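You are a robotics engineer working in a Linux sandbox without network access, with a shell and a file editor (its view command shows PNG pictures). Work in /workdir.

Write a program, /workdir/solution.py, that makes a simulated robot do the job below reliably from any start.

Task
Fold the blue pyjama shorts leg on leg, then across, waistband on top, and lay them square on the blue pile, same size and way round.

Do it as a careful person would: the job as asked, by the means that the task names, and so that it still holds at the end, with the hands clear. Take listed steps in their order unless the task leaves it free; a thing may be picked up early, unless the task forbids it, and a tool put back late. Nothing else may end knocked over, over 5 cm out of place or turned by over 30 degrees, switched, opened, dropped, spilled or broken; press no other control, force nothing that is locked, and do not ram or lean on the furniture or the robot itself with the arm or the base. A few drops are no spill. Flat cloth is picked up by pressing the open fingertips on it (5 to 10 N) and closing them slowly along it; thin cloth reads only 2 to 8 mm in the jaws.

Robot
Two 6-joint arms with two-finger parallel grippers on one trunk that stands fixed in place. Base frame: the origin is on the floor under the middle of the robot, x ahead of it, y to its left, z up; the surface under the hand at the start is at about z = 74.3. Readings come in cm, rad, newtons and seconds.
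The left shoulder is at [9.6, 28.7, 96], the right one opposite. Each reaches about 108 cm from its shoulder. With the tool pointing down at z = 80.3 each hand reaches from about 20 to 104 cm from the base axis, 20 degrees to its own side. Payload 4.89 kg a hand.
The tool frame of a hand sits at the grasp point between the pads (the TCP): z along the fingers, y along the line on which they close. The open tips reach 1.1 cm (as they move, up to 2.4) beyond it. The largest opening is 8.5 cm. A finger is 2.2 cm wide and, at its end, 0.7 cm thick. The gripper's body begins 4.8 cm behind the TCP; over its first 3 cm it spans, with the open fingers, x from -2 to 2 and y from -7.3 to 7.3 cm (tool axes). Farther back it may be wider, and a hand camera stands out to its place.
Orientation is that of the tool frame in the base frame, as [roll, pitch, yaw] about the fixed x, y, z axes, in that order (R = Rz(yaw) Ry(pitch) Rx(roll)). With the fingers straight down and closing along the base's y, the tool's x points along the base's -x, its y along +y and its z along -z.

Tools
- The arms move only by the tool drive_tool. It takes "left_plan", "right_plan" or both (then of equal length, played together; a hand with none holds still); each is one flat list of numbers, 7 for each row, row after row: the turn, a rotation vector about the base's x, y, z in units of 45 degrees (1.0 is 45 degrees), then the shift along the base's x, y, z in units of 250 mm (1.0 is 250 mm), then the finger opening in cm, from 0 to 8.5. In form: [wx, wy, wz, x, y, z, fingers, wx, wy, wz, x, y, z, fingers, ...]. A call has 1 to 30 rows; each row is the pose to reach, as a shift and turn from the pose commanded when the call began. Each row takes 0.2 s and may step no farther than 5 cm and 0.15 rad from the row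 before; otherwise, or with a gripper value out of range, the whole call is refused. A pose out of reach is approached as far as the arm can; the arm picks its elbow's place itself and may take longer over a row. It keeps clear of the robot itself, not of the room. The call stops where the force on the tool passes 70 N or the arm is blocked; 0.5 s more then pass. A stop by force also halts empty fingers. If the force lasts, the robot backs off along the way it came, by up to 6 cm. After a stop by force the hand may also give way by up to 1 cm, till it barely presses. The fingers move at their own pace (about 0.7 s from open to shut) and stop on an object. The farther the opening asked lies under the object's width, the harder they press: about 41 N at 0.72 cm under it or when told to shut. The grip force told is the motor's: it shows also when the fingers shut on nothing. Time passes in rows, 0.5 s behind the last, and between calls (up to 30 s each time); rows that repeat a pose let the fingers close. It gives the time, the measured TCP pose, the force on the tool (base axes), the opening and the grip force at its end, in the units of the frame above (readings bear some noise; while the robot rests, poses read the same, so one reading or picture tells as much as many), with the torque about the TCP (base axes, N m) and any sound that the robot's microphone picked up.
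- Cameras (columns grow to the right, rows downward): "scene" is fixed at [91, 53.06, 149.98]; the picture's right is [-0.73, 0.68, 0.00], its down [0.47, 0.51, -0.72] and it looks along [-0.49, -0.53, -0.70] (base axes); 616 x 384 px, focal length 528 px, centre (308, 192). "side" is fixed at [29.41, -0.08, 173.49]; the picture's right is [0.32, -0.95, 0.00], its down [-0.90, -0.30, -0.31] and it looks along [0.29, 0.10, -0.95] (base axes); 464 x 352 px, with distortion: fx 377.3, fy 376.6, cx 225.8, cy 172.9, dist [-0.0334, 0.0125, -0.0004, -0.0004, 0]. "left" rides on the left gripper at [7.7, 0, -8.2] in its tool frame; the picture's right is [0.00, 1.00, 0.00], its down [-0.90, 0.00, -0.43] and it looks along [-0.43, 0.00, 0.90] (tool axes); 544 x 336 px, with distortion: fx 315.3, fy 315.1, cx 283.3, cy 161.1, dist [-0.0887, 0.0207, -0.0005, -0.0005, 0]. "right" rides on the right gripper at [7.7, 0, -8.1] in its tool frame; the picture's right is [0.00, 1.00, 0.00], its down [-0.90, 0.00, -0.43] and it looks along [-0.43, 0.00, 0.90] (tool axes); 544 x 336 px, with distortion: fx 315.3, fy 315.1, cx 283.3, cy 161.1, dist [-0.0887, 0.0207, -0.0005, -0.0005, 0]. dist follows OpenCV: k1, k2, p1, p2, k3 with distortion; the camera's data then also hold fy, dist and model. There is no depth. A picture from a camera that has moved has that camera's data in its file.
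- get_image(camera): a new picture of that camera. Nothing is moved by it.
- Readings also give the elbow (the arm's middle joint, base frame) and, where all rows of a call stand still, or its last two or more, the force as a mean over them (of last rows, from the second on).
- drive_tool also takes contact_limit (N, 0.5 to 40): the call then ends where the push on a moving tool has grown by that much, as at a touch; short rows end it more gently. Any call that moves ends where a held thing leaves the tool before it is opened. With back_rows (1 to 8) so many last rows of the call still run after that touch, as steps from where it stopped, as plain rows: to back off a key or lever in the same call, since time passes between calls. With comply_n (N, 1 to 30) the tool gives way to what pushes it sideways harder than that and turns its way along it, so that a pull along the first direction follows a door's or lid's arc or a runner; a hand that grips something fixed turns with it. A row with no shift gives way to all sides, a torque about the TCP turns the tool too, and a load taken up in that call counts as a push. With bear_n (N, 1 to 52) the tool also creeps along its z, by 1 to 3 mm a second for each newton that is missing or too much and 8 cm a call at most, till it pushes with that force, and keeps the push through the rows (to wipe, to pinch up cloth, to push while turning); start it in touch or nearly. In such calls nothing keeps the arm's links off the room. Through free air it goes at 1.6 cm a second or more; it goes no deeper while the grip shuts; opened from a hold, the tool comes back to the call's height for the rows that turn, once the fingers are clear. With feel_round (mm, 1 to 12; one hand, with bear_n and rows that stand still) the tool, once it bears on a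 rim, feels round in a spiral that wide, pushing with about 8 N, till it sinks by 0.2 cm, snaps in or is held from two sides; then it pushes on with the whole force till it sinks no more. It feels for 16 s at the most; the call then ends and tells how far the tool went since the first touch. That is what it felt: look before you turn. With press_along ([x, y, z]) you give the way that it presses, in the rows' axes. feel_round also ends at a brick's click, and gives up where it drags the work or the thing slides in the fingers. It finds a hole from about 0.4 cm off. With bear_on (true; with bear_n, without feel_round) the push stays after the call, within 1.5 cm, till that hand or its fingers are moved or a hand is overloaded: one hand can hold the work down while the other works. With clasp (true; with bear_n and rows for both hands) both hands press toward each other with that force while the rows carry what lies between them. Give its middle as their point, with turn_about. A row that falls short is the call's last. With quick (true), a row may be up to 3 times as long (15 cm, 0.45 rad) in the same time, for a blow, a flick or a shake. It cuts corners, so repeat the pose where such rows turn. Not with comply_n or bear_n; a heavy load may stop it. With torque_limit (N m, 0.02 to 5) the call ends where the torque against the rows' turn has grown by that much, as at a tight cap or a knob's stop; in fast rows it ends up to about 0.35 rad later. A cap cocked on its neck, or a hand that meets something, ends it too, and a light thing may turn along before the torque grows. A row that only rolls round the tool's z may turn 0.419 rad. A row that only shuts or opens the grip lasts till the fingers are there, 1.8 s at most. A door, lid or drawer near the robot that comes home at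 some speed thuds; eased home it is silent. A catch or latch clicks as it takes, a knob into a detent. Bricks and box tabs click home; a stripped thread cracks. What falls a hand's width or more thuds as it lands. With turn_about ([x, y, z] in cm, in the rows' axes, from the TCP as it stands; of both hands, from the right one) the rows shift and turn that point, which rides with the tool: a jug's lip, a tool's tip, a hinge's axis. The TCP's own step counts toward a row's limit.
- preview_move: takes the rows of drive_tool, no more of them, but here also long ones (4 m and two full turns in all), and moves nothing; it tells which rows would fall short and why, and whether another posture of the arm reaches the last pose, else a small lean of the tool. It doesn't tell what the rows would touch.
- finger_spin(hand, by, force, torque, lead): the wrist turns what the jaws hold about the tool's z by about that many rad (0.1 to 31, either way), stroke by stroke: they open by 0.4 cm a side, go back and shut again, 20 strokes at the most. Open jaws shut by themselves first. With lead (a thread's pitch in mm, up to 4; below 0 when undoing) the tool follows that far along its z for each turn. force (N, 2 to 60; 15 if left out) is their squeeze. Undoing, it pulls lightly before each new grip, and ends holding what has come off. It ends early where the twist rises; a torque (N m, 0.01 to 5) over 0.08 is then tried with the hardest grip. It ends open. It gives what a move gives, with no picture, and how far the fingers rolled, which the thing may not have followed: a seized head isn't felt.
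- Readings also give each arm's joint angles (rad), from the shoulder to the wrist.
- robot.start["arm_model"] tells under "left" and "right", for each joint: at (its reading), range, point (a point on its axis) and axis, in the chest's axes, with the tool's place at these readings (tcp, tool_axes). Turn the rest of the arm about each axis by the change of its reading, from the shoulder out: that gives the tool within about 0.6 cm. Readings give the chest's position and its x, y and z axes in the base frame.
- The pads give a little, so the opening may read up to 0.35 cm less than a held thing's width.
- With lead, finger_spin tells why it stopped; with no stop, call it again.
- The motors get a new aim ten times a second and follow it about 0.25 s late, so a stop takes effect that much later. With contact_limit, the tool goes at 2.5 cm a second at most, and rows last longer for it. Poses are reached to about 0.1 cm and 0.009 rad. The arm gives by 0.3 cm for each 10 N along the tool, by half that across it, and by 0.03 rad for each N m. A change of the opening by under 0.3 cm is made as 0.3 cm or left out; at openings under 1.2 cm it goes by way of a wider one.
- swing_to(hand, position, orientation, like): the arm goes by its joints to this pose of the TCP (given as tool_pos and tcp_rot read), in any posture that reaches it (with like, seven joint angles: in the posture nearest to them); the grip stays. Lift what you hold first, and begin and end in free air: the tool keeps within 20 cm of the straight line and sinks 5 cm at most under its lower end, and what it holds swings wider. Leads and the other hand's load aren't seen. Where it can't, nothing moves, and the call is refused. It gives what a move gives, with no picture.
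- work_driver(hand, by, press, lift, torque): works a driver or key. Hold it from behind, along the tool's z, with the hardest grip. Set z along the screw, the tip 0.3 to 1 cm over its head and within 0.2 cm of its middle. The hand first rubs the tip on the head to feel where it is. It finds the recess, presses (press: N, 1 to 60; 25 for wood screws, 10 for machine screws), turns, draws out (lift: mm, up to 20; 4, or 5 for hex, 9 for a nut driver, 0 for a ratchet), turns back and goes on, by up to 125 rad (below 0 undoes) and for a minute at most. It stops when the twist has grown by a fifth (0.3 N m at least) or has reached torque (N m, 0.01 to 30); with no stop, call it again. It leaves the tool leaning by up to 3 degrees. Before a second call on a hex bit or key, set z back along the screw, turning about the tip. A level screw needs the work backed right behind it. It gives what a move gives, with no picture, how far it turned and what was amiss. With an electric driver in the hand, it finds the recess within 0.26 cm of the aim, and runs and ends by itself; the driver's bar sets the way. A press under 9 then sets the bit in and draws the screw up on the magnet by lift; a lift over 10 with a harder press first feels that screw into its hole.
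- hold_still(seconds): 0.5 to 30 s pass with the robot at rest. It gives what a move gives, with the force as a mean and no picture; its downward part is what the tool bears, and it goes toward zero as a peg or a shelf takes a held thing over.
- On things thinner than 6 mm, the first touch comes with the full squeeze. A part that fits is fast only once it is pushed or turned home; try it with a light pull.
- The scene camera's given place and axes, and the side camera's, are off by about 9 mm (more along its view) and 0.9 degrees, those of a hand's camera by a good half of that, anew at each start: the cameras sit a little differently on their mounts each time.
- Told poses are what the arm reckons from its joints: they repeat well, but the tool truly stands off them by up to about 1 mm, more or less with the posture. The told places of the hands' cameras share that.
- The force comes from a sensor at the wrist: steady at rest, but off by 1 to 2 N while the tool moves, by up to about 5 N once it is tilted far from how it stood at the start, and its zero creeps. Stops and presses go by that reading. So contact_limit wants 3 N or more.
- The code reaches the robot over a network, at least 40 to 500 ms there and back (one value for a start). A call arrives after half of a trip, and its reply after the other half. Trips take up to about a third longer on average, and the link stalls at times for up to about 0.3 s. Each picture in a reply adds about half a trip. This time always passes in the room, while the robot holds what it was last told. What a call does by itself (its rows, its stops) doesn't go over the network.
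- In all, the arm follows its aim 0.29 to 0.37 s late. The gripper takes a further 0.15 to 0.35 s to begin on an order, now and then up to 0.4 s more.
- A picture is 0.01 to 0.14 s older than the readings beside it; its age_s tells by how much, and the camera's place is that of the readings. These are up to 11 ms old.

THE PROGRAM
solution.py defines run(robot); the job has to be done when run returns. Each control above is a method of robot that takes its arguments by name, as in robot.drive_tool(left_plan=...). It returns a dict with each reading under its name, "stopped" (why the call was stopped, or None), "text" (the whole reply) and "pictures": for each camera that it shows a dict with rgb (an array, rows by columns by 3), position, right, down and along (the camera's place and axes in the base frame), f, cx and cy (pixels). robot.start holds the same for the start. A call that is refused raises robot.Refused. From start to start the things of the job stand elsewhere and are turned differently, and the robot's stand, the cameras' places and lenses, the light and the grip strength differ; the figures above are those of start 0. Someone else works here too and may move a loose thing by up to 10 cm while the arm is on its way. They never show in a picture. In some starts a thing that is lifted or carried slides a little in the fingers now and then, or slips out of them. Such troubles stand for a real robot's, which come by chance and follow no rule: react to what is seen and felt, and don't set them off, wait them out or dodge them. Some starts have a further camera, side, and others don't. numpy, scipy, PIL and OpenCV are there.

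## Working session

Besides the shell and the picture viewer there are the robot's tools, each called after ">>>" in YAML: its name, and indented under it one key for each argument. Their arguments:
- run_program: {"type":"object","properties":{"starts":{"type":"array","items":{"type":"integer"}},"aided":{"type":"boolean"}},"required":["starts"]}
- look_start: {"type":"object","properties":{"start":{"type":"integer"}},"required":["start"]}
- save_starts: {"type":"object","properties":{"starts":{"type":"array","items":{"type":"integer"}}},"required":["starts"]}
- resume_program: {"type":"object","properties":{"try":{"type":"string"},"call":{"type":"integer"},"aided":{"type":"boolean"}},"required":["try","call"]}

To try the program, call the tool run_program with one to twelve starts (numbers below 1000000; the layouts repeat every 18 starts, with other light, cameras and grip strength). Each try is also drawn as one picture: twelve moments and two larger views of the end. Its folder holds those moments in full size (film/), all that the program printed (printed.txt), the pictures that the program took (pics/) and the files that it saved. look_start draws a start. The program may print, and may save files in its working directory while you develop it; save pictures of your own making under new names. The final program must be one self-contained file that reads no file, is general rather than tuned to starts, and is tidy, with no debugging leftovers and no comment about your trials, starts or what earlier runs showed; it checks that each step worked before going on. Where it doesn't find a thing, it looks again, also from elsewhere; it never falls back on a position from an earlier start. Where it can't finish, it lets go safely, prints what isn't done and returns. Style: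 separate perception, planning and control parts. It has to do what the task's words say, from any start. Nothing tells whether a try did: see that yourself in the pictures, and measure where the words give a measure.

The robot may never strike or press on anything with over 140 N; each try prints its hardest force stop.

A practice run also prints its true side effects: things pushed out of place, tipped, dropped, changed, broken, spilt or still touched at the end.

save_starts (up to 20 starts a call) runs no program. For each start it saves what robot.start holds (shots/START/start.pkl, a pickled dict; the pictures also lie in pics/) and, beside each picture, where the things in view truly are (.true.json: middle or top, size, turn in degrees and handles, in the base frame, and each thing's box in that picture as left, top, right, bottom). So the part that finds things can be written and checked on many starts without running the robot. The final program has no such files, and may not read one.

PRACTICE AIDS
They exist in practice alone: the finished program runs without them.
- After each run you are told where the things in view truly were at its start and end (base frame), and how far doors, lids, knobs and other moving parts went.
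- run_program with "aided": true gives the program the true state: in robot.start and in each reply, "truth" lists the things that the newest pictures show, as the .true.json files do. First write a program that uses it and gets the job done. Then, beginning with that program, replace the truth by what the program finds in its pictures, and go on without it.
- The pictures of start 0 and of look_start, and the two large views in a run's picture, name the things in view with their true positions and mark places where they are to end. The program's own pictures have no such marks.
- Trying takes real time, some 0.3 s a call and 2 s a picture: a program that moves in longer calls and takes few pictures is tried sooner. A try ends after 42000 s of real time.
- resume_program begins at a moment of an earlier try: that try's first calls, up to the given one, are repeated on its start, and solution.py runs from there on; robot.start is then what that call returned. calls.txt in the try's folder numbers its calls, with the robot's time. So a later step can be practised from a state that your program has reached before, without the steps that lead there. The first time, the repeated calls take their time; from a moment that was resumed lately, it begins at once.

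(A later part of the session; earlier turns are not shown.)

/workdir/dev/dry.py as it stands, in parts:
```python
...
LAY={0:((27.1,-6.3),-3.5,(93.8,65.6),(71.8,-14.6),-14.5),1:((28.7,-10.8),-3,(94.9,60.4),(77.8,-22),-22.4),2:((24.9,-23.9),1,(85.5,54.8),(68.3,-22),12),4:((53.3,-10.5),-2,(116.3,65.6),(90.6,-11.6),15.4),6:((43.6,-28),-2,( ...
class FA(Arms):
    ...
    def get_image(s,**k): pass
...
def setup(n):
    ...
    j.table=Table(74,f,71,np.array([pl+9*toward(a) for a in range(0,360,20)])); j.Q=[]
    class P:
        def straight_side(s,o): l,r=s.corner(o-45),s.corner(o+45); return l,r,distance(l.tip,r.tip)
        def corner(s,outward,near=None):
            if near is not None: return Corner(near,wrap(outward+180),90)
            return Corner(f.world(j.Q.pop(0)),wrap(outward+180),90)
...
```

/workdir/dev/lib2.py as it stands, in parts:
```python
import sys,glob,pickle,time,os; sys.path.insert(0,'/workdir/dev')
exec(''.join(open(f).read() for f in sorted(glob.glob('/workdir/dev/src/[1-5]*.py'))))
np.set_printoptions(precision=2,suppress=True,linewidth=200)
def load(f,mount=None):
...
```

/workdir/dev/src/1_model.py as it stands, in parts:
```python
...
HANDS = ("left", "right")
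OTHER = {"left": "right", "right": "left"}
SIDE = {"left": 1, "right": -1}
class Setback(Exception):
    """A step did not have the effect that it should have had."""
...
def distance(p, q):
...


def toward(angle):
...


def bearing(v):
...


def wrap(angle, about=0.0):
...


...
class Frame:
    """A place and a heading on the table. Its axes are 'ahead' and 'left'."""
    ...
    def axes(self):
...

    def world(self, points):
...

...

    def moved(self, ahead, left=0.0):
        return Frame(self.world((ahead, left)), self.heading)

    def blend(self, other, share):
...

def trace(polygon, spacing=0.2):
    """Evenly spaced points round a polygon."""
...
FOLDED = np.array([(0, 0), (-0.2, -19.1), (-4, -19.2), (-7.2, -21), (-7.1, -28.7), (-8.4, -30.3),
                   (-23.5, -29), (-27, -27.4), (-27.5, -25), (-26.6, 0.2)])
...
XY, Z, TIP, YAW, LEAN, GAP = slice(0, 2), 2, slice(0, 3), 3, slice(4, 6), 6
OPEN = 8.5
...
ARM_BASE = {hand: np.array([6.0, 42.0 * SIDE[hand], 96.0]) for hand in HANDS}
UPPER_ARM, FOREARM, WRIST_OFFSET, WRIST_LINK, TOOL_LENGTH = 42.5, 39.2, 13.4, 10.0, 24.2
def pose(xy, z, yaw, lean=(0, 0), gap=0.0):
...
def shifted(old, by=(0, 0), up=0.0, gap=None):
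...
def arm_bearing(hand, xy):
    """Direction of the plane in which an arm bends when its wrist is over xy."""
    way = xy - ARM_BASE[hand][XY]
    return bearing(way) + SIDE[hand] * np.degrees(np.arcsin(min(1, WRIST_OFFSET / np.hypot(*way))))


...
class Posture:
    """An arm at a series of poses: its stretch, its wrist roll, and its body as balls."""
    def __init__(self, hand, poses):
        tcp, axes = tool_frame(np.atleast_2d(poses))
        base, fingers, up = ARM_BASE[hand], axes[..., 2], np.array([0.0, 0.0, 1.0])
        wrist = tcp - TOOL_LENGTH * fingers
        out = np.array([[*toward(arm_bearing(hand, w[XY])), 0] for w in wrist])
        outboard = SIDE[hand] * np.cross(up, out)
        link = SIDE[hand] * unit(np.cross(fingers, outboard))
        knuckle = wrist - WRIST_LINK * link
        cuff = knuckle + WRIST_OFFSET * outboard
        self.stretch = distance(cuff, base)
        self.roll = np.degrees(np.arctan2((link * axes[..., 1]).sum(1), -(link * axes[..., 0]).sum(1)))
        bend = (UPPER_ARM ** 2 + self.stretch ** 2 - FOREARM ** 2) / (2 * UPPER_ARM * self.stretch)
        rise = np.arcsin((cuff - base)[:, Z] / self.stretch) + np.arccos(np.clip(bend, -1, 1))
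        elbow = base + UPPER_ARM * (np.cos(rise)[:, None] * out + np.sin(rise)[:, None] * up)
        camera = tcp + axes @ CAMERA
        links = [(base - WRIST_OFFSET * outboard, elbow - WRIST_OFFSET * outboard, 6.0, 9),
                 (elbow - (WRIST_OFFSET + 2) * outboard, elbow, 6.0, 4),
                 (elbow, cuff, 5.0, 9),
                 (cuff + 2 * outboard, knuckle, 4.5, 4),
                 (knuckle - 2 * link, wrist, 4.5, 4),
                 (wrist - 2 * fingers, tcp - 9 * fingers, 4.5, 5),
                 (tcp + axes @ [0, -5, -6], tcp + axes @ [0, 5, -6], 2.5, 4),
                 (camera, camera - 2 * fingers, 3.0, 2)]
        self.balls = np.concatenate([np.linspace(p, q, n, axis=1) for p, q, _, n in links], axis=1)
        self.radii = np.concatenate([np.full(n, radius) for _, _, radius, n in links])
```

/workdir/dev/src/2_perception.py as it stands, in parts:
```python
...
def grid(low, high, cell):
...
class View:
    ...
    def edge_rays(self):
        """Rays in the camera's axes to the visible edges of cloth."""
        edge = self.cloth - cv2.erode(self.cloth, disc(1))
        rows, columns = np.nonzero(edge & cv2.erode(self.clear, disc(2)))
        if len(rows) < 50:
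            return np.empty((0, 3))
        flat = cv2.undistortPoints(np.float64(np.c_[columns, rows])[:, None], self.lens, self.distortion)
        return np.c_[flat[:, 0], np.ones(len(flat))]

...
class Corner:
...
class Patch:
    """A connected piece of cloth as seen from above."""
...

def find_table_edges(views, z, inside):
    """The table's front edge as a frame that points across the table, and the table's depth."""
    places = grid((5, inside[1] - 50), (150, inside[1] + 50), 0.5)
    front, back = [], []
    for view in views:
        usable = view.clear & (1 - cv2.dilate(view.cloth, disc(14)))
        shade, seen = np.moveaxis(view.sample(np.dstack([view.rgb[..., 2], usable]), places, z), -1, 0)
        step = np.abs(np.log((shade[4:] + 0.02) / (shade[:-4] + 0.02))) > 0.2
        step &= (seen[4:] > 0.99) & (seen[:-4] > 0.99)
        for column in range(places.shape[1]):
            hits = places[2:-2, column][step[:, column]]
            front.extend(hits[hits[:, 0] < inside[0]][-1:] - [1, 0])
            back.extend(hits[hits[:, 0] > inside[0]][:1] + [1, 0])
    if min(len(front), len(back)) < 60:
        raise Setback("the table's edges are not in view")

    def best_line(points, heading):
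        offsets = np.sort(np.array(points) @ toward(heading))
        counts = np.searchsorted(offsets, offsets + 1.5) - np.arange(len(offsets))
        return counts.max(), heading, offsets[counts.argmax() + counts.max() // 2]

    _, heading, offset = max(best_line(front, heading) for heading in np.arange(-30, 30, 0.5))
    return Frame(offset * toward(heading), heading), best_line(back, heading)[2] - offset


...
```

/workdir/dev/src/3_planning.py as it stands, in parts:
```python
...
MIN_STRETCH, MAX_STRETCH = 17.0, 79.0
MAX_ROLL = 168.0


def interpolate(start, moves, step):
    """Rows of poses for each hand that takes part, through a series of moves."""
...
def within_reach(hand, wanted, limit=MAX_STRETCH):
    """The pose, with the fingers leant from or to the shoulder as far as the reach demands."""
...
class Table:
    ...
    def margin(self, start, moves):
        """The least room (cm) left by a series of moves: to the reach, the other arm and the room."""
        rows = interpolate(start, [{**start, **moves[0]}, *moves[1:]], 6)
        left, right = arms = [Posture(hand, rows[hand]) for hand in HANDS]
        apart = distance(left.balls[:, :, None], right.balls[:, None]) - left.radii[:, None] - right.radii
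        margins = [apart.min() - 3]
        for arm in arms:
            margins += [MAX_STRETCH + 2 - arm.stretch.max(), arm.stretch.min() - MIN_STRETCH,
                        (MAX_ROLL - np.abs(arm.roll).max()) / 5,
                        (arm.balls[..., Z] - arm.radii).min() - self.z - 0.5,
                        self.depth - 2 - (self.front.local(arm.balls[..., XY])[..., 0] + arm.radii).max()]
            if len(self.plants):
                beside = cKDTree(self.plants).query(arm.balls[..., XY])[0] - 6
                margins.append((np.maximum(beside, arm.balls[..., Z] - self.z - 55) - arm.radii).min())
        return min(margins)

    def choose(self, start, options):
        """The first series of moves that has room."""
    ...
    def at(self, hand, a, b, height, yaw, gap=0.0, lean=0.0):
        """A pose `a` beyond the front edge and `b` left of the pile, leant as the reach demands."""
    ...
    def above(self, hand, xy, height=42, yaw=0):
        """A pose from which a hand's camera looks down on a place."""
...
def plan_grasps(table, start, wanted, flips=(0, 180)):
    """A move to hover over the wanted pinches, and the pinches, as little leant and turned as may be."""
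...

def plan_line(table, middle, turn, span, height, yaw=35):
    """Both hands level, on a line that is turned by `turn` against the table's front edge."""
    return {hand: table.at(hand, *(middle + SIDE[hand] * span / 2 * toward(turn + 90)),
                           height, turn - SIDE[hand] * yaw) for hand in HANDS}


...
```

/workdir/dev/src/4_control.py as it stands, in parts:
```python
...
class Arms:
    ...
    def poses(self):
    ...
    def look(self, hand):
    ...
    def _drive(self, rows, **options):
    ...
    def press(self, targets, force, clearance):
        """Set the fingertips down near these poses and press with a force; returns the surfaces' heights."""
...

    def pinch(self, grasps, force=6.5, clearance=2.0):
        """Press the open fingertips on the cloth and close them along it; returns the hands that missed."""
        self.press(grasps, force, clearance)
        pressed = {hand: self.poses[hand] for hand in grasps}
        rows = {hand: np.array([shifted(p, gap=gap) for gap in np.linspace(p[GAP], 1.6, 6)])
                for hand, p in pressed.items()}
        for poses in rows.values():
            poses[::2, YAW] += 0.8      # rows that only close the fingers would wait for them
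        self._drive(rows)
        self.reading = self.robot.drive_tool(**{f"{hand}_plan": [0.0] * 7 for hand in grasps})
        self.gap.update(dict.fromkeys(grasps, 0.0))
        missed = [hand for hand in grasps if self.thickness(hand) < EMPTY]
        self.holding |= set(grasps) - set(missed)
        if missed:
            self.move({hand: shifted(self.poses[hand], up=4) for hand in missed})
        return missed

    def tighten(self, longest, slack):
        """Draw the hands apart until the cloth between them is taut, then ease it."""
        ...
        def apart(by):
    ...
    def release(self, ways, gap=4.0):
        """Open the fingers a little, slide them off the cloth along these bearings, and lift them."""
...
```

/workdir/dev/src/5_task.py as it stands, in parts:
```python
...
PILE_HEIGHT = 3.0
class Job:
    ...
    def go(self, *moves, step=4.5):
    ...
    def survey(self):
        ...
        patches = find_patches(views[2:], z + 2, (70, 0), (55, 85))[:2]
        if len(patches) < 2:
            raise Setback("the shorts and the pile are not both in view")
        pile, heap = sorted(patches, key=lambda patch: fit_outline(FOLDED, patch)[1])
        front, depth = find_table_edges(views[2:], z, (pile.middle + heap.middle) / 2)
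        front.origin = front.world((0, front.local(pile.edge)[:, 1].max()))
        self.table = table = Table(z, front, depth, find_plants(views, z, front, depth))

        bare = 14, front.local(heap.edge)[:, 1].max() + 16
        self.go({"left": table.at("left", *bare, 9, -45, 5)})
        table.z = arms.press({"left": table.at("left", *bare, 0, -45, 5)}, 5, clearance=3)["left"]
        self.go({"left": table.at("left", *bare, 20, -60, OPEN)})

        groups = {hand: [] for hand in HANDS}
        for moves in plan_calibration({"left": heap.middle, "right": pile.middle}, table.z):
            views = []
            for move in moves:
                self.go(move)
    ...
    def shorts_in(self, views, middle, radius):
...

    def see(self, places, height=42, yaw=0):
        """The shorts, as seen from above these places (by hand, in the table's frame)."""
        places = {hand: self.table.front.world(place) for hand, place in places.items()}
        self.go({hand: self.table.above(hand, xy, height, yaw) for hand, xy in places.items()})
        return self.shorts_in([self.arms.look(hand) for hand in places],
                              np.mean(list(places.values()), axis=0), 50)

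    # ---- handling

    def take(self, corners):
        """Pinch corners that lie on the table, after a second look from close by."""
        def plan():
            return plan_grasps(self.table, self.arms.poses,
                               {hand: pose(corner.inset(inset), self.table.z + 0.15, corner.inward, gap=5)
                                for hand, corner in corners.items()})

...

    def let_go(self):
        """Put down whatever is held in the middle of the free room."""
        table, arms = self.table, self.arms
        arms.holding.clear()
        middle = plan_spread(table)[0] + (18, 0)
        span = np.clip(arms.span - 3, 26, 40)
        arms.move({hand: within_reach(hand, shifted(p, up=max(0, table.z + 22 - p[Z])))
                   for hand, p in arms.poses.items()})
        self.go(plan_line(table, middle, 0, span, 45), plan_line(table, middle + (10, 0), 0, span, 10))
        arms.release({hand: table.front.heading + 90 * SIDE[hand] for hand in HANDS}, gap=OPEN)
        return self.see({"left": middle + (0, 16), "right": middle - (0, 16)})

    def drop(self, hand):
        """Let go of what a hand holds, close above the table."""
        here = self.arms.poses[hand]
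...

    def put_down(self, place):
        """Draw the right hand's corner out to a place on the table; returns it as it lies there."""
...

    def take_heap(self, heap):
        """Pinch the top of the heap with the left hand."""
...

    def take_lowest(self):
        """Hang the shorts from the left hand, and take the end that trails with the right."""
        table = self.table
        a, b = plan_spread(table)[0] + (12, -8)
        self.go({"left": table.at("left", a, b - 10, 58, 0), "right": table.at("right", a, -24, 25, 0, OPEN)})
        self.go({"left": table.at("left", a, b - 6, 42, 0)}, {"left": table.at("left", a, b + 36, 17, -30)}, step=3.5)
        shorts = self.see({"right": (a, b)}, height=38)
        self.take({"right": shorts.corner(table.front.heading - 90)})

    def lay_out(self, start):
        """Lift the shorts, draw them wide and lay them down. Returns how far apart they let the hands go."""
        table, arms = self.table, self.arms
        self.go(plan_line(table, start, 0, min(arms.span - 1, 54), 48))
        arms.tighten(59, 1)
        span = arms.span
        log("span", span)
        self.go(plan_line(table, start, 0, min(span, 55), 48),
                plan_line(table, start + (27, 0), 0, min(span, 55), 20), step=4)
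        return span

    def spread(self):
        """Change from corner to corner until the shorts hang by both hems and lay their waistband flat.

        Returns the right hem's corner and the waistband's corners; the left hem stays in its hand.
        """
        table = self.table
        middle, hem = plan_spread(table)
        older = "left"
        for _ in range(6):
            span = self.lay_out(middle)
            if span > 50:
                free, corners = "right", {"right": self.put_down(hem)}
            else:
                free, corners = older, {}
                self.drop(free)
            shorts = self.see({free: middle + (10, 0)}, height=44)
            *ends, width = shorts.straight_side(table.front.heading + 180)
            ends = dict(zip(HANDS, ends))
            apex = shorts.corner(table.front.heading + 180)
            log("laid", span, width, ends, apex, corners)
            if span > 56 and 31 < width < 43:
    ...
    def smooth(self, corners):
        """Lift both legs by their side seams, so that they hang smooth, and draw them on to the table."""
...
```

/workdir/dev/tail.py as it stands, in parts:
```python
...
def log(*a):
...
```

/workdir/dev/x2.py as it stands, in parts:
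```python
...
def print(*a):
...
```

View /workdir/dev/m.jpg

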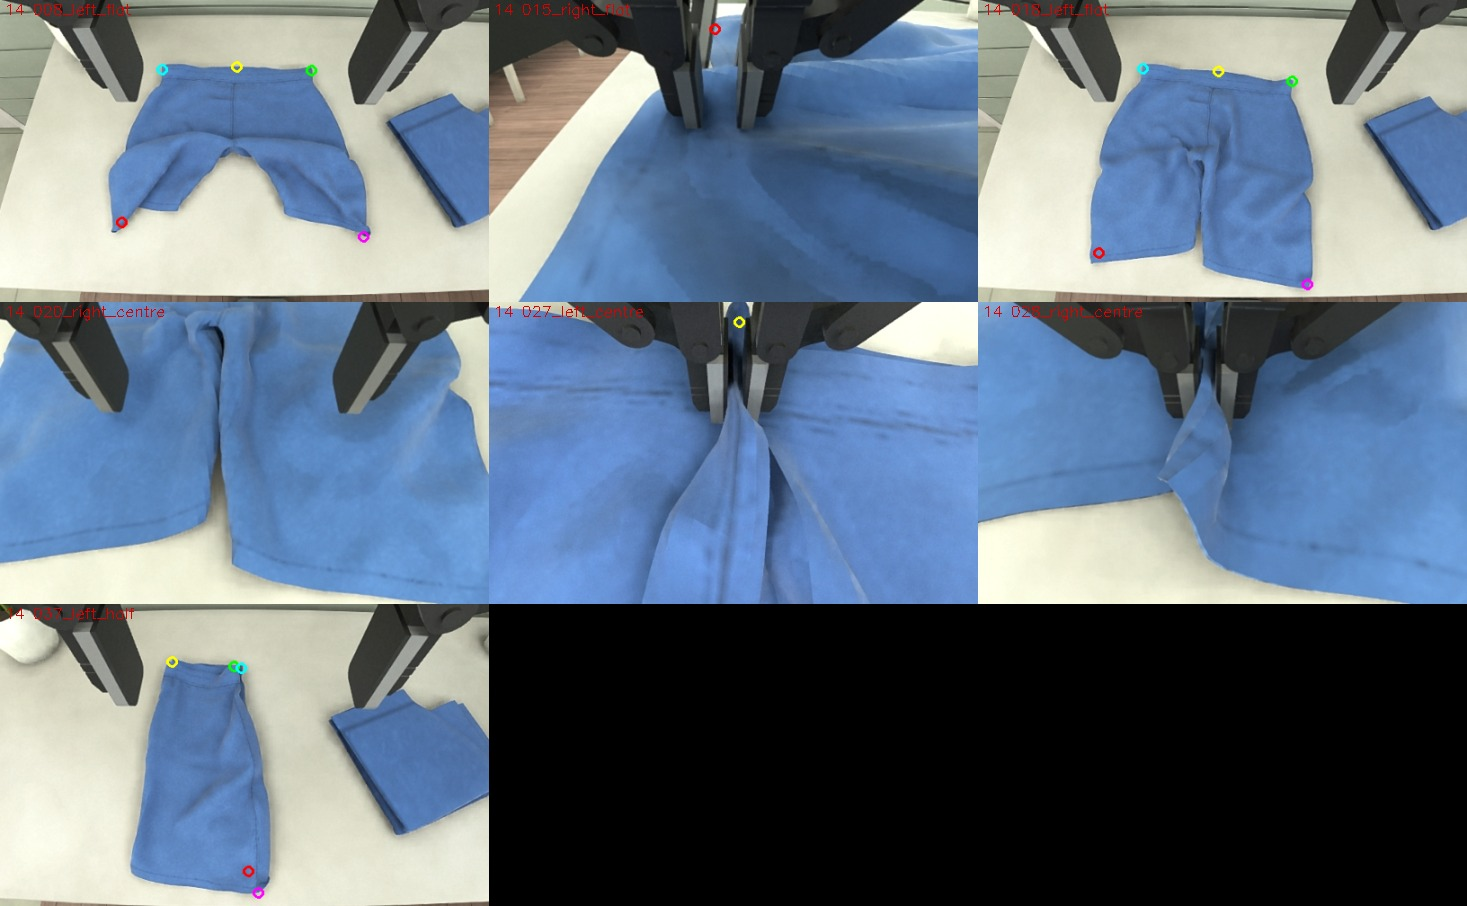

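```bash
cd /workdir/dev; cp -r src src_011; python - <<'E'
import re
def sub(f,a,b,n=1):
    s=open(f).read(); assert a in s,(f,a); open(f,'w').write(s.replace(a,b,n))
def cut(f,a,b,new=''):
    s=open(f).read(); i=s.index(a); j=s.index(b,i) if b else len(s); open(f,'w').write(s[:i]+new+s[j:])
M,P,L,C,T=['src/'+x for x in ('1_model.py','2_perception.py','3_planning.py','4_control.py','5_task.py')]
sub(M,'''    way = xy - ARM_BASE[hand][XY]
    return bearing(way) + SIDE[hand] * np.degrees(np.arcsin(min(1, WRIST_OFFSET / np.hypot(*way))))''','''    way = (xy - ARM_BASE[hand][XY]).T
    return bearing(way) + SIDE[hand] * np.degrees(np.arcsin(np.minimum(1, WRIST_OFFSET / np.hypot(*way))))''')
sub(M,'''np.array([[*toward(arm_bearing(hand, w[XY])), 0] for w in wrist])''','''np.c_[toward(arm_bearing(hand, wrist[:, XY])).T, np.zeros(len(wrist))]''')
sub(M,'''    def moved(self, ahead, left=0.0):
        return Frame(self.world((ahead, left)), self.heading)
''','''    def moved(self, ahead, left=0.0, turn=0.0):
        return Frame(self.world((ahead, left)), self.heading + turn)
''')
sub(P,'''def find_table_edges(''','''def find_waistband(shorts, heading):
    """The frame at the middle of the waistband of open shorts, or None if it does not show."""
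    right, left, width = shorts.straight_side(heading)
    if 31 < width < 44:
        return Frame((left.tip + right.tip) / 2, bearing(left.tip - right.tip) - 90)
    return None


def find_parted_legs(shorts, waist):
    """The inner corners of the hems, in the waistband's frame, while the legs lie apart."""
    along, across = waist.local(shorts.points).T
    legs = {hand: Patch(shorts.points[(across * SIDE[hand] > 0) & (along < -29)], shorts.edge, False)
            for hand in HANDS}
    return {hand: waist.local(leg.corner(waist.heading + 180 + 35 * SIDE[hand]).tip)
            for hand, leg in legs.items()}


def find_joined_legs(shorts, waist):
    """The same corners when the legs lie side by side."""
    along, across = waist.local(shorts.points).T
    ends = {hand: along[np.abs(across - 4 * SIDE[hand]) < 1].min(initial=0) for hand in HANDS}
    row = np.sort(np.r_[-8, 8, across[(np.abs(along - max(ends.values()) - 3) < 0.3) & (np.abs(across) < 8)]])
    widest = np.diff(row).argmax()
    right, left = row[widest:widest + 2] if np.diff(row)[widest] > 0.5 else (0, 0)
    return {"left": np.array([ends["left"], left]), "right": np.array([ends["right"], right])}


def find_table_edges(''')
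cut(L,'def plan_line(',None,'''def plan_line(table, middle, span, height, yaw=35):
    """Both hands level, on either side of a frame."""
    return {hand: within_reach(hand, pose(middle.world((0, SIDE[hand] * span / 2)), table.z + height,
                                          middle.heading - SIDE[hand] * yaw)) for hand in HANDS}


# Held by both hems, the shorts are drawn on to the table toward the robot. The hands pause and
# back up a little as the insides of the legs come down, so that these open out.
# Each entry: way drawn, height, distance between the hands.
OPEN_LAY = ((0, 54, 54), (4, 48, 55), (24, 30, 55), (30, 21, 61), (29, 15, 61), (24, 5, 60),
            (26, 2, 58), (32, 1.7, 56.5), (38, 1.5, 55), (48, 1.2, 48))


def plan_open_lay(table, pile):
    """Where to begin laying the shorts open, and the moves; the hems should end in easy reach."""
    pile_edge = cKDTree(pile.world(trace(FOLDED, 1)))
    best = max(3, 33 - table.front.world((0, 35))[0])
    places = sorted(product(range(0, 15), range(26, 42), range(-16, 13, 4)),
                    key=lambda p: p[0] + 0.2 * abs(p[1] - 36) + 0.1 * abs(p[2] + 4))
    for short, b, turn in places:
        hems = table.front.moved(best - short, b, turn)
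        start = hems.moved(57)
        low = start.world([(-way, -span / 2) for way, height, span in OPEN_LAY if height < 6])
        if pile_edge.query(low)[0].min() < 4 or distance(hems.moved(4).origin, ARM_BASE["right"][XY]) > 97:
            continue
        if max(distance(start.world((0, 27 * SIDE[hand])), ARM_BASE[hand][XY]) for hand in HANDS) > 100:
            continue
        moves = [plan_line(table, start.moved(-way), span, height, 50) for way, height, span in OPEN_LAY]
        if table.margin(moves[0], moves) >= 0:
            return start, moves
    raise Setback("there is no room to lay the shorts open")
''')
cut(T,'    def let_go(self):','    def drop(','''    def let_go(self):
        """Put down whatever is held in the middle of the free room."""
        table, arms, middle = self.table, self.arms, self.near.moved(18)
        arms.holding.clear()
        span = np.clip(arms.span - 3, 26, 40)
        arms.move({hand: within_reach(hand, shifted(p, up=max(0, table.z + 22 - p[Z])))
                   for hand, p in arms.poses.items()})
        self.go(plan_line(table, middle, span, 45), plan_line(table, middle.moved(10), span, 10))
        arms.release({hand: middle.heading + 90 * SIDE[hand] for hand in HANDS}, gap=OPEN)
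        return self.see("left", middle.origin, 58)

''')
cut(T,'    def put_down(','    def take_heap(')
cut(T,'    def see(','    # ---- handling','''    def see(self, hand, xy, height):
        """The shorts, as one hand sees them from above a place; an idle right hand makes way."""
        move = {hand: self.table.above(hand, xy, height)}
        if hand == "left" and "right" not in self.arms.holding:
            move["right"] = self.table.at("right", 20, -16, 25, 0, OPEN)
        self.go(move)
        return self.shorts_in([self.arms.look(hand)], xy, 55)

''')
sub(T,'''
        bare = 14,''','''        self.near = front.moved(np.clip(37 - front.origin[0], 3, 12), 34)
        while distance(self.near.world((2, 18)), ARM_BASE["right"][XY]) > 96 and front.local(self.near.origin)[1] > 22.5:
            self.near = self.near.moved(0, -1)

        bare = 14,''')
cut(T,'    def take_lowest(',None,'''    def take_lowest(self):
        """Hang the shorts from the left hand, and take the end that trails with the right."""
        table = self.table
        a, b = table.front.local(self.near.world((12, -8)))
        self.go({"left": table.at("left", a, b - 10, 58, 0), "right": table.at("right", a, -24, 25, 0, OPEN)})
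        self.go({"left": table.at("left", a, b - 6, 42, 0)}, {"left": table.at("left", a, b + 36, 17, -30)}, step=3.5)
        shorts = self.see("right", table.front.world((a, b)), 38)
        self.take({"right": shorts.corner(table.front.heading - 90)})

    def hold_wide(self):
        """Change from corner to corner until the hands hold two that lie far apart."""
        table, arms, near, older = self.table, self.arms, self.near, "left"
        for _ in range(5):
            self.go(plan_line(table, near, min(arms.span - 1, 54), 48))
            arms.tighten(59, 1)
            span = arms.span
            log("span", span)
            if span > 56 and not V["body"]:
                return
            self.go(plan_line(table, near, min(span, 55), 48),
                    plan_line(table, near.moved(27), min(span, 55), 20), step=4)
            if span > 56:
                return
            self.drop(older)
            self.take({older: self.see(older, near.world((10, 0)), 44).corner(near.heading + 180)})
            older = OTHER[older]
        raise Setback("the shorts would not spread")

    def lay_open(self):
        """Lay the shorts flat, waistband away from the robot; returns its frame and the inner hem corners."""
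        table, arms = self.table, self.arms
        start, moves = plan_open_lay(table, self.pile)
        for _ in range(3):
            self.hold_wide()
            self.go(plan_line(table, start.moved(-22), 55, 54, 50), moves[0])
            arms.move(*moves[1:4], step=3.5)
            arms.move(*moves[4:], step=2.5)
            arms.release({hand: start.heading + 130 * SIDE[hand] for hand in HANDS})
            shorts = self.see("left", start.world((-42, 0)), 58)
            ends = {hand: shorts.corner(start.heading + 135 * SIDE[hand]) for hand in HANDS}
            waist = find_waistband(shorts, start.heading)
            log("# open", round(shorts.area), waist and start.local(waist.origin))
            if waist:
                corners = find_parted_legs(shorts, waist)
                log("#", *corners.values())
                if all(abs(across) < 19 for _, across in corners.values()):
                    return waist, corners
            else:
                apex = shorts.corner(start.heading)
                ends[min(HANDS, key=lambda hand: distance(ends[hand].tip, apex.tip))] = apex
            self.take(ends)
        raise Setback("the shorts would not lie open")

    def join_legs(self, waist, corners):
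        """Slide the inner hem corners together on the centre line, which also draws the legs smooth."""
        table, arms = self.table, self.arms
        for _ in range(3):
            end = max(-45.5, 4 - table.front.local(waist.origin)[0])
            ends = {hand: within_reach(hand, pose(
                waist.world((end, 2.3 * SIDE[hand])), table.z + 0.7, waist.heading - 90 * SIDE[hand],
                -30 * SIDE[hand] * waist.axes[1], 1.5)) for hand in HANDS}
            ways = {hand: ends[hand][XY] - waist.world(corners[hand] + (3.2, 2.2 * SIDE[hand])) for hand in HANDS}
            starts = {hand: shifted(ends[hand], -ways[hand]) for hand in HANDS}
            self.go({hand: within_reach(hand, shifted(p, 6 * SIDE[hand] * waist.axes[1], 12)) for hand, p in starts.items()})
            arms.press(starts, 5, 2)
            arms.slide(ways, 5)
            here = arms.poses
            arms.move({hand: shifted(p, up=3) for hand, p in here.items()},
                      {hand: within_reach(hand, shifted(p, 10 * SIDE[hand] * waist.axes[1], 10))
                       for hand, p in here.items()})
            shorts = self.see("left", waist.world((-34, 0)), 58)
            joint, band = waist.world((end, 0)), find_waistband(shorts, waist.heading)
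            if not band:
                break
            waist = Frame(band.origin, bearing(band.origin - joint))
            corners = find_joined_legs(shorts, waist)
            log("# joined", round(shorts.area), *corners.values())
            if np.abs(corners["left"] - corners["right"]).max() < 1.6:
                return waist, corners
        raise Setback("the legs would not lie side by side")

    def halve(self, waist, corners):
        """Lift the shorts by their centre line, so that leg hangs against leg, and lay them over."""
        table, arms = self.table, self.arms
        inset, gap, force = V["waist"]
        spots = {"left": (-inset, 0), "right": (corners["left"] + corners["right"]) / 2 + (3.5, 0)}
        hover, grasps = plan_grasps(table, arms.poses, {
            hand: pose(waist.world(spot), table.z + 0.2, waist.heading, gap=gap if hand == "left" else OPEN) for hand, spot in spots.items()})
        arms.move(hover)
        if arms.pinch(grasps, force=force):
            raise Setback("the centre line was missed")
        arms.look("left"), arms.look("right")
        line = waist.moved(*(spots["left"] + spots["right"]) / 2)

        def hands(aside, height, span, lean=0):
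            return {hand: within_reach(hand, pose(line.world((SIDE[hand] * span / 2, -aside)), table.z + height,
                                                  line.heading + 180 * round((p[YAW] - line.heading) / 180),
                                                  -lean * line.axes[1])) for hand, p in grasps.items()}

        span = arms.span - 1
        line = line.moved(max(0, 44 - inset - span) / 2)
        self.go(hands(5, 25, span), hands(27, 32, max(span, 40 - inset)), step=3.5)
        arms.tighten(47 - inset, 1)
        span = arms.span
        log("span", span)
        self.go(hands(30, 30, span), hands(26, 24, span), hands(3, 3, span, 30), hands(1, 1.2, span, 30), step=3)
        arms.release(dict.fromkeys(HANDS, line.heading + 90), gap=3)
        shorts = self.see("left", line.world((-10, -13)), 54)
        top, bottom = (shorts.corner(line.heading + turn).tip for turn in (45, 135))
        frame = Frame(top, bearing(top - bottom) - V["skew"])
        log("# halved", round(shorts.area), frame.local(shorts.points).min(0), frame.local(shorts.points).max(0))
        return shorts, frame

    def fold_on_pile(self, shorts, frame, line=26.5, end=24.0):
        """Lift the halved shorts by the line of the cross fold, and draw them on to the pile."""
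        table, arms, pile = self.table, self.arms, self.pile
        local = frame.local(shorts.points)
        frame = frame.moved(local[np.abs(local[:, 1] + 8) < 1, 0].max())
        local = frame.local(shorts.points)
        across = local[np.abs(local[:, 0] + line) < 1.5, 1]
        held = {"left": across.max() - 2.2, "right": across.min() + V["cross"][0]}
        hover, grasps = plan_grasps(table, arms.poses, {
            hand: pose(frame.world((-line, side)), table.z + 0.4, frame.heading - 90 * SIDE[hand], gap=V["cross"][1])
            for hand, side in held.items()})
        log("cross", held, grasps)
        arms.move(hover)
        if arms.pinch(grasps, force=V["cross"][2]):
            raise Setback("the line of the cross fold was missed")
        arms.look("left"), arms.look("right")
        source = frame.moved(-line)

        def hands(at, height, lean=0, splay=10):
            return {hand: within_reach(hand, pose(
                at.world((0, side)), table.z + PILE_HEIGHT + height,
                grasps[hand][YAW] + wrap(at.heading - frame.heading),
                np.array([lean, -SIDE[hand] * splay]) @ at.axes), 80.5) for hand, side in held.items()}

        def carry(ahead, first):
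            return [hands(source.blend(pile.moved(ahead), u), 27) for u in np.linspace(first, 1, 5)]

        arms.move(*table.choose(arms.poses, (carry(*option) for option in product(range(4, -12, -1), (0, 0.2, 0.4)))),
                  step=3.5)
        log("# ahead", pile.local(arms.poses["left"][XY]))
        arms.robot.get_image(camera="scene")
        arms.move(*table.choose(arms.poses, ([hands(pile.moved(-end), 1.8, lean, 5)] for lean in range(30, -21, -10))),
                  step=2.5)
        arms.robot.get_image(camera="scene")
        arms.release(dict.fromkeys(HANDS, pile.heading + 180), gap=2.5)
''')
sub(C,'''    def pinch(''','''    def slide(self, ways, force):
        """Shift the fingertips along the table while they keep pressing."""
        goal = {hand: shifted(self.poses[hand], way) for hand, way in ways.items()}
        self._drive(interpolate(self.poses, [goal], 1.5), **({"bear_n": force} if V["bear"] else {}))

    def pinch(''')
s=open('dry.py').read(); s=s[:s.index("    class P:")]+'''    j.near=f.moved(np.clip(37-f.origin[0],3,12),34)
    while distance(j.near.world((2,18)),ARM_BASE["right"][XY])>96 and f.local(j.near.origin)[1]>22.5: j.near=j.near.moved(0,-1)
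    class P:
        def corner(s,outward,near=None): return Corner(near if near is not None else j.near.world(j.Q.pop(0)),wrap(outward+180),90)
    j.S=[]; j.shorts_in=lambda *a:(j.S.pop(0) or P)() if j.S else P()
    return j,f
def patch(fr,poly,mirror=True):
    poly=np.array(poly,float)
    if mirror: poly=np.vstack([poly,poly[::-1]*(1,-1)])
    G=grid((-60,-40),(5,40),.2); m=np.zeros(G.shape[:2],np.uint8); cv2.fillPoly(m,[np.int32((poly+(60,40))[:,::-1]/.2)],1)
    return Patch(fr.world(G[m>0]),fr.world(trace(poly)),True)
TENT=[(0,19),(-4,19),(-25,29),(-42,27),(-38,11),(-24.5,0)]
if __name__=='__main__':
  for n in (map(int,sys.argv[1:]) if sys.argv[1:] else LAY):
    builtins.V=dict(body=0,bear=0,waist=(5,7,10),skew=6,cross=(1.5,8.5,14))
    j,f=setup(n); a=j.arms; out=[]; builtins.log=lambda *x: out.append(x[1]) if x[0]=='# ahead' else None
    try:
        t0=time.time(); st,_=plan_open_lay(j.table,j.pile); out+=[f.local(st.world((-57,0))),round(st.heading-f.heading),round(time.time()-t0,1)]
        a.tag='lowest'; j.Q=[(16,-3)]; j.take_heap(Patch(f.world([[20,24]]),None,True)); j.take_lowest()
        a.tag='open'; a.taut=[42,61,38]; j.Q=[(3,8)]; w=st.moved(-8); j.S=[None,None,lambda:patch(w,TENT)]; r=j.lay_open()
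        e=max(-47,1-f.local(w.origin)[0])
        a.tag='join'; j.S=[lambda:patch(w,[(0,19),(-4,19),(-25,27),(e,25),(e,0)])]; r=j.join_legs(*r)
        a.tag='halve'; j.S=[lambda:patch(w.moved(47+e),[(0,0),(0,-18),(-4,-18),(-27,-24),(-47,-24.7),(-47,0)],False)]; r=j.halve(*r)
        a.tag='cross'; j.fold_on_pile(*r); a.tag='letgo'; j.let_go(); print(n,'ok',round(a.t),*out)
    except Setback as e:
        import traceback; print(n,a.tag,e,*out,[t.line[:60] for t in traceback.extract_tb(e.__traceback__)][1:3])
'''
open('dry.py','w').write(s)
E
cat why.py; time python dry.py
```

```text
import dry
from dry import *
import lib2
N=sum([[n]*k for n,k in (('upper',9),('elbow',4),('fore',9),('w1',4),('w2',4),('tool',5),('knuck',4),('cam',2))],[])
old=Table.choose
def choose(s,start,options):
    options=list(options)
    try: return old(s,start,options)
    except Setback:
        moves=max(options,key=lambda m:s.margin(start,m))
        rows=interpolate(start,[{**start,**moves[0]},*moves[1:]],6); l,r=[Posture(h,rows[h]) for h in HANDS]
        ap=distance(l.balls[:,:,None],r.balls[:,None])-l.radii[:,None]-r.radii; i,a,b=np.unravel_index(ap.argmin(),ap.shape)
        print('   margin',round(s.margin(start,moves),1),'apart',ap.min((1,2)).round(),N[a],N[b],'stretch',l.stretch.max().round(1),r.stretch.max().round(1),'roll',abs(l.roll).max().round(),abs(r.roll).max().round(),'low',[round((x.balls[...,2]-x.radii).min()-s.z,1) for x in (l,r)]); print('     ',*moves[-1].values())
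        raise
Table.choose=choose
exec(open('dry.py').read().split("if __name__=='__main__':")[1].replace('\n  ','\n'))
0 halve the arms have no room for the next move [ 3.76 41.  ] -16 0.6 ['', '']
1 halve the arms have no room for the next move [-2. 41.] -16 3.0 ['', '']
2 halve the arms have no room for the next move [ 4.71 41.  ] -16 2.4 ['', '']
4 halve the arms have no room for the next move [-8. 33.] -4 0.1 ['', '']
6 halve the arms have no room for the next move [-1. 34.] -4 0.4 ['', '']
7 halve the arms have no room for the next move [ 4.05 38.  ] -8 0.1 ['', '']
12 halve the arms have no room for the next move [-6. 40.] -12 0.2 ['', '']
13 halve the arms have no room for the next move [ 4.19 40.  ] -12 2.8 ['', '']
14 halve the arms have no room for the next move [ 2.96 38.  ] -16 1.7 ['', '']
15 halve the arms have no room for the next move [ 3. 38.] -8 0.1 ['', '']
16 halve the arms have no room for the next move [-7. 36.] -16 0.1 ['', '']
17 halve the arms have no room for the next move [-7. 36.] 0 0.1 ['', '']
real	0m25.223s
user	0m25.284s
sys	0m0.068s
```

```bash
cd /workdir/dev; python why.py 0 4 14 16; grep -h "^7.*Frame" ../runs/011_*/log.txt | sed 's/np.float64//g;s/Frame(origin=array//g' | cut -c1-150; python - <<'E'
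import json,glob
for s in range(18):
    for f in glob.glob(f'/workdir/shots/{s}/pics/*.true.json'):
        J=json.load(open(f)); J=J if isinstance(J,list) else J.get('things',J)
        for t in J:
            if 'shorts' not in t['name']: print(s,f[-20:],t)
E
```

```text
   margin -0.2 apart [35. 28. 22. 18. 14.  9.  5.  5.  6.  3.  4.  6.] upper w2 stretch 55.7 70.4 roll 13.0 64.0 low [np.float64(4.2), np.float64(4.9)]
      [ 74.71  19.75  74.6  -19.5   18.85  -6.68   7.  ] [38.54 32.56 74.4  -4.5   9.97 -0.78  8.5 ]
0 halve the arms have no room for the next move [ 3.76 41.  ] -16 0.6 ['', '']
   margin -0.3 apart [6. 6. 6. 4. 3. 3. 3. 4. 5.] w2 tool stretch 78.5 76.3 roll 18.0 48.0 low [np.float64(10.7), np.float64(10.8)]
      [ 93.36  -9.32 106.    -6.    36.21 -21.27   0.  ] [ 58.55  -5.66 106.    -6.     0.     0.     0.  ]
4 halve the arms have no room for the next move [-8. 33.] -4 0.1 ['', '']
   margin -0.5 apart [ 7.  6.  4.  3.  3.  5.  8. 11. 13.] elbow tool stretch 78.6 57.1 roll 24.0 61.0 low [np.float64(10.8), np.float64(10.8)]
      [ 68.49 -17.46 106.   -10.     7.24  -6.89   0.  ] [ 31.69 -10.97 106.   -10.     0.     0.     0.  ]
14 halve the arms have no room for the next move [ 2.96 38.  ] -16 1.9 ['', '']
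   margin -1.9 apart [6. 5. 4. 2. 2. 2. 2. 2. 1. 1.] elbow w1 stretch 74.6 78.5 roll 24.0 71.0 low [np.float64(10.0), np.float64(7.2)]
      [ 74.38   8.45 106.   -18.5    0.     0.     0.  ] [ 41.19  19.55 106.   -18.5    0.     0.     0.  ]
16 halve the arms have no room for the next move [-7. 36.] -16 0.1 ['', '']
74.47699109339395 ([27.17, -6.35]), heading=(-3.5)) 71.52539958184629 284 [93.8 65.6] ([ 71.94, -14.8 ]), heading=(-14.993552520922128))
74.64998882721835 ([ 28.73, -10.84]), heading=(-3.0)) 72.42468606475876 287 [94.94 60.49] ([ 77.84, -21.93]), heading=(-22.218245153833358))
73.82299958158605 ([ 52.06, -17.87]), heading=(4.5)) 69.93182518923336 242 [105.57  60.58] ([ 92.95, -14.65]), heading=(5.616882112633917))
73.34799213039832 ([ 23.54, -16.48]), heading=(-0.5)) 70.94493732456593 245 [86.08 62.58] ([ 60.57, -16.82]), heading=(6.661175848019711))
74.21099297523932 ([ 30.77, -21.37]), heading=(6.0)) 71.53393684352999 227 [84.29 59.08] ([ 67.72, -17.56]), heading=(29.699982620142798))
74.46098863505375 ([ 37.07, -20.75]), heading=(1.5)) 72.14794420687949 250 [97.22 61.5 ] ([ 73.41, -19.69]), heading=(15.718574643252204))
73.721014752304 ([40.24, 13.79]), heading=(-2.5)) 71.2159497501866 386 [104.33  86.07] ([87.6 ,  5.74]), heading=(-14.074082811716677))
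74.26499109339396 ([ 49.74, -20.19]), heading=(-5.5)) 72.66790854468348 259 [117.68  53.1 ] ([ 95.71, -26.91]), heading=(-8.245072093708607))
73.5169952414104 ([ 24.96, -23.93]), heading=(1.0)) 70.27477310304695 232 [85.59 54.85] ([ 68.26, -21.99]), heading=(12.520001033167848))
74.1659927830751 ([ 53.36, -10.52]), heading=(-2.0)) 71.7118430684574 298 [116.35  65.71] ([ 90.58, -11.6 ]), heading=(15.530435389411604))
73.18299109339397 ([ 43.66, -28.19]), heading=(-2.0)) 70.84729505725048 199 [106.68  46.33] ([ 84.36, -29.35]), heading=(12.637945527008544))
74.6719964705805 ([ 25.6 , -11.76]), heading=(-5.5)) 72.0409250894226 290 [95.96 61.91] ([ 60.59, -16.12]), heading=(-8.03905722526387))
0 s/000_side.true.json {'name': 'snake plant', 'centre': [91.6, 62.7, 99.3], 'size': [16.8, 16.8, 50.0], 'yaw': -82.0, 'tilt': 0, 'foot_top_z': [74.3, 124.3], 'box': [75, -12, 122, 44]}
0 /000_scene.true.json {'name': 'snake plant', 'centre': [91.6, 62.7, 99.3], 'size': [16.8, 16.8, 50.0], 'yaw': -82.0, 'tilt': 0, 'foot_top_z': [74.3, 124.3]}
0 /000_right.true.json {'name': 'snake plant', 'centre': [91.6, 62.7, 99.3], 'size': [16.8, 16.8, 50.0], 'yaw': -82.0, 'tilt': 0, 'foot_top_z': [74.3, 124.3]}
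0 s/000_left.true.json {'name': 'snake plant', 'centre': [91.6, 62.7, 99.3], 'size': [16.8, 16.8, 50.0], 'yaw': -82.0, 'tilt': 0, 'foot_top_z': [74.3, 124.3], 'box': [355, 207, 480, 346]}
```

```bash
cd /workdir/dev; cat > t7.py <<'E'
from dry import *
N=sum([[n]*k for n,k in (('upper',9),('elbow',4),('fore',9),('w1',4),('w2',4),('tool',5),('knuck',4),('cam',2))],[])
for n in (0,1,2,13,14,15,6):
  j,f=setup(n); t=j.table
  for b,turn in ((35,-4),(35,-8)):
    hems=f.moved(max(3,31-f.world((0,35))[0]),b,turn); st=hems.moved(57)
    mv=[plan_line(t,st.moved(-w),s,h,50) for w,h,s in OPEN_LAY]
    rows=interpolate(mv[0],mv,6); a=Posture('left',rows['left']); r=Posture('right',rows['right'])
    m=np.maximum(cKDTree(t.plants).query(a.balls[...,XY])[0]-6,a.balls[...,Z]-t.z-55)-a.radii; i,k=np.unravel_index(m.argmin(),m.shape)
    low=st.world([(-w,-s/2) for w,h,s in OPEN_LAY if h<6])
    print(n,b,turn,'m',round(t.margin(mv[0],mv),1),'plant',m.min().round(1),i,N[k],f.local(a.balls[i,k,:2]),a.balls[i,k,2].round()-74,'lean',rows['left'][i,LEAN],'pl',f.local(t.plants.mean(0)),'pile',cKDTree(j.pile.world(trace(FOLDED,1))).query(low)[0].min().round(1),'wall',[round(t.depth-2-(f.local(x.balls[...,XY])[...,0]+x.radii).max(),1) for x in (a,r)],a.stretch.min().round())
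E
python t7.py
```

```text
0 35 -4 m -1.7 plant -1.7 3 knuck [55.39 61.6 ] 54.0 lean [15.95  1.32] pl [62.19 75.84] pile 5.9 wall [np.float64(6.1), np.float64(9.5)] 28.0
0 35 -8 m 0.5 plant 0.5 2 cam [51.54 61.03] 57.0 lean [21.99  0.74] pl [62.19 75.84] pile 3.4 wall [np.float64(4.8), np.float64(11.4)] 29.0
1 35 -4 m -2.7 plant -2.7 3 knuck [55.12 61.72] 54.0 lean [17.59  0.6 ] pl [62.38 74.57] pile 4.9 wall [np.float64(6.4), np.float64(9.7)] 28.0
1 35 -8 m -0.5 plant -0.5 2 cam [51.27 61.23] 56.0 lean [24.   -0.32] pl [62.38 74.57] pile 2.7 wall [np.float64(5.1), np.float64(11.5)] 29.0
2 35 -4 m -1.8 plant -1.8 3 knuck [59.62 62.14] 53.0 lean [12.76 -0.98] pl [61.96 77.63] pile 2.7 wall [np.float64(1.7), np.float64(5.6)] 24.0
2 35 -8 m -0.8 plant -0.8 2 cam [55.66 61.85] 56.0 lean [19.85 -2.44] pl [61.96 77.63] pile 1.1 wall [np.float64(0.3), np.float64(7.6)] 26.0
13 35 -4 m -1.1 plant -1.1 2 cam [54.72 64.95] 57.0 lean [16.   -0.04] pl [61.81 79.54] pile 3.1 wall [np.float64(1.2), np.float64(5.2)] 24.0
13 35 -8 m -0.1 plant 1.1 2 cam [56.08 61.53] 56.0 lean [19.97 -1.01] pl [61.81 79.54] pile 0.9 wall [np.float64(-0.1), np.float64(6.9)] 26.0
14 35 -4 m -4.2 plant -4.2 3 knuck [57.36 62.08] 53.0 lean [9.6  0.16] pl [61.71 74.36] pile 3.6 wall [np.float64(3.8), np.float64(9.5)] 22.0
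14 35 -8 m -1.2 plant -1.2 3 cam [50.29 62.21] 54.0 lean [11.19 -0.35] pl [61.71 74.36] pile 2.6 wall [np.float64(2.4), np.float64(11.2)] 23.0
15 35 -4 m 1.3 plant 1.3 0 cam [51.27 64.56] 58.0 lean [43.97 -1.61] pl [62.03 80.6 ] pile 2.9 wall [np.float64(7.6), np.float64(11.5)] 32.0
15 35 -8 m 2.2 plant 3.7 0 cam [53.01 60.99] 58.0 lean [45.85 -3.68] pl [62.03 80.6 ] pile 1.5 wall [np.float64(6.2), np.float64(13.2)] 34.0
6 35 -4 m -2.7 plant -2.7 0 cam [50.76 64.87] 52.0 lean [ 71.3  -10.01] pl [60.37 76.45] pile 4.3 wall [np.float64(11.2), np.float64(12.9)] 43.0
6 35 -8 m -1.0 plant -1.0 0 cam [52.88 61.23] 51.0 lean [ 78.74 -14.14] pl [60.37 76.45] pile 2.8 wall [np.float64(10.3), np.float64(14.5)] 45.0
```

```bash
cd /workdir/dev; cat > ed.py <<'E'
def sub(f,a,b,n=1):
    s=open(f).read(); assert a in s,(f,a); open(f,'w').write(s.replace(a,b,n))
def cut(f,a,b,new=''):
    s=open(f).read(); i=s.index(a); j=s.index(b,i) if b else len(s); open(f,'w').write(s[:i]+new+s[j:])
M,P,L,C,T=['/workdir/dev/src/'+x for x in ('1_model.py','2_perception.py','3_planning.py','4_control.py','5_task.py')]
E
python - <<'E'
from ed import *
sub(L,'''[0] - 6
                margins.append((np.maximum(beside, arm.balls[..., Z] - self.z - 55) - arm.radii).min())''','''[0] - 4.5
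                over = arm.balls[..., Z] - self.z - PLANT_HEIGHT
                margins.append((np.hypot(beside.clip(0), over.clip(0)) - arm.radii).min())''')
sub(L,'MAX_ROLL = 168.0\n','MAX_ROLL = 168.0\nPLANT_HEIGHT = 53.0\n')
sub(L,'''def plan_line(table, middle, span, height, yaw=35):''','''def plan_line(table, middle, span, height, yaw=35, lean=0):''')
sub(L,'''middle.heading - SIDE[hand] * yaw)) for hand in HANDS}''','''middle.heading - SIDE[hand] * yaw, lean * middle.axes[0]))
            for hand in HANDS}''')
sub(L,'''span, height, 50) for way, height, span in OPEN_LAY]''','''span, height, 50, max(0, height - 24))
                 for way, height, span in OPEN_LAY]''')
sub(L,'.min() < 4 or','.min() < 3 or')
sub(L,'0.1 * abs(p[2] + 4)','0.25 * abs(p[2] + 2)')
sub(L,'range(-16, 13, 4)','range(-14, 11, 4)')
sub(L,'0.2 * abs(p[1] - 36)','0.2 * abs(p[1] - 34)')
cut(T,'        def hands(aside,','        arms.release(dict.fromkeys(HANDS, line.heading + 90)','''        def hands(aside, height, span, lean=0):
            return {hand: within_reach(hand, pose(
                line.world((SIDE[hand] * span / 2, -aside)), table.z + height,
                line.heading + 180 * round((p[YAW] - line.heading) / 180),
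                (-lean if lean > 0 else lean * SIDE[hand]) * line.axes[1])) for hand, p in grasps.items()}

        def path(span, end, splay):
            return [hands(4, 22, min(span, arms.span - 1), -splay), hands(end + 26, 29, span, -splay),
                    hands(end + 28, 28, span, -splay), hands(end + 25, 23, span, -splay),
                    hands(end + 2, 3, span, 30), hands(end, 1.2, span, 30)]

        span = 41 - inset
        line = line.moved(max(0, span - arms.span) / 2)
        end, splay = next((way for way in product((1, -3, -7), (0, 15, 30))
                           if table.margin(arms.poses, path(span, *way)) >= 0), (1, 30))
        log("# ahead", (end, splay))
        self.go(*path(span, end, splay)[:2], step=3.5)
        arms.tighten(47 - inset, 1)
        log("span", arms.span)
        arms.move(*path(arms.span, end, splay)[2:], step=3)
''')
E
time python why.py
```

```text
0 ok 147 [ 3.76 32.  ] -2 0.0 (1, 0) [ 4.   -4.58]
1 ok 147 [ 3. 32.] -2 0.0 (1, 0) [ 4.   -4.58]
2 ok 148 [ 5.71 36.  ] -6 1.2 (1, 0) [ 4.   -4.58]
   margin -0.8 apart [ 2.  9.  9.  9. 10.  9. 11. 15. 19. 23.] elbow w2 stretch 76.3 74.9 roll 18.0 49.0 low [np.float64(16.0), np.float64(16.0)]
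      [ 59.57   7.55 118.26  -2.    -3.6    0.13   8.5 ] [ 72.73 -27.19  99.    -2.     0.     0.     8.5 ]
4 halve the arms have no room for the next move [-9. 32.] -2 0.1 (1, 30) ['', '']
6 ok 149 [ 1. 34.] -2 0.0 (1, 30) [-0.   -4.58]
7 ok 146 [ 4.05 34.  ] -2 0.0 (1, 0) [ 4.   -4.58]
   margin -0.7 apart [ 2.  9.  7.  7.  8.  8. 12. 17. 22. 26.] elbow w2 stretch 74.2 74.8 roll 28.0 52.0 low [np.float64(16.0), np.float64(16.0)]
      [ 54.04   5.68 118.26   5.    -3.59  -0.31   8.5 ] [ 73.22 -32.2   99.     5.     0.     0.     8.5 ]
12 halve the arms have no room for the next move [-3. 39.] -10 0.1 (1, 30) ['', '']
13 ok 147 [ 9.19 34.  ] -2 0.0 (1, 0) [ 4.   -4.58]
14 ok 149 [ 3.96 36.  ] -10 1.3 (1, 0) [ 4.   -4.58]
15 ok 148 [ 3. 35.] -2 0.0 (1, 0) [ 4.   -4.58]
   margin -0.3 apart [ 6.  8.  8.  6.  4.  3.  5.  6.  8.  9. 11.] elbow tool stretch 72.0 77.3 roll 30.0 90.0 low [np.float64(9.0), np.float64(8.9)]
      [ 76.03   6.19 103.   -12.5   -6.49 -29.29   0.  ] [ 40.89  13.98 103.   -12.5    6.49  29.29   0.  ]
16 halve the arms have no room for the next move [-2. 28.] -10 0.0 (1, 30) ['', '']
17 ok 147 [-6. 34.] 2 0.1 (1, 30) [-7.   -4.58]
real	0m12.319s
user	0m12.425s
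sys	0m0.032s
```

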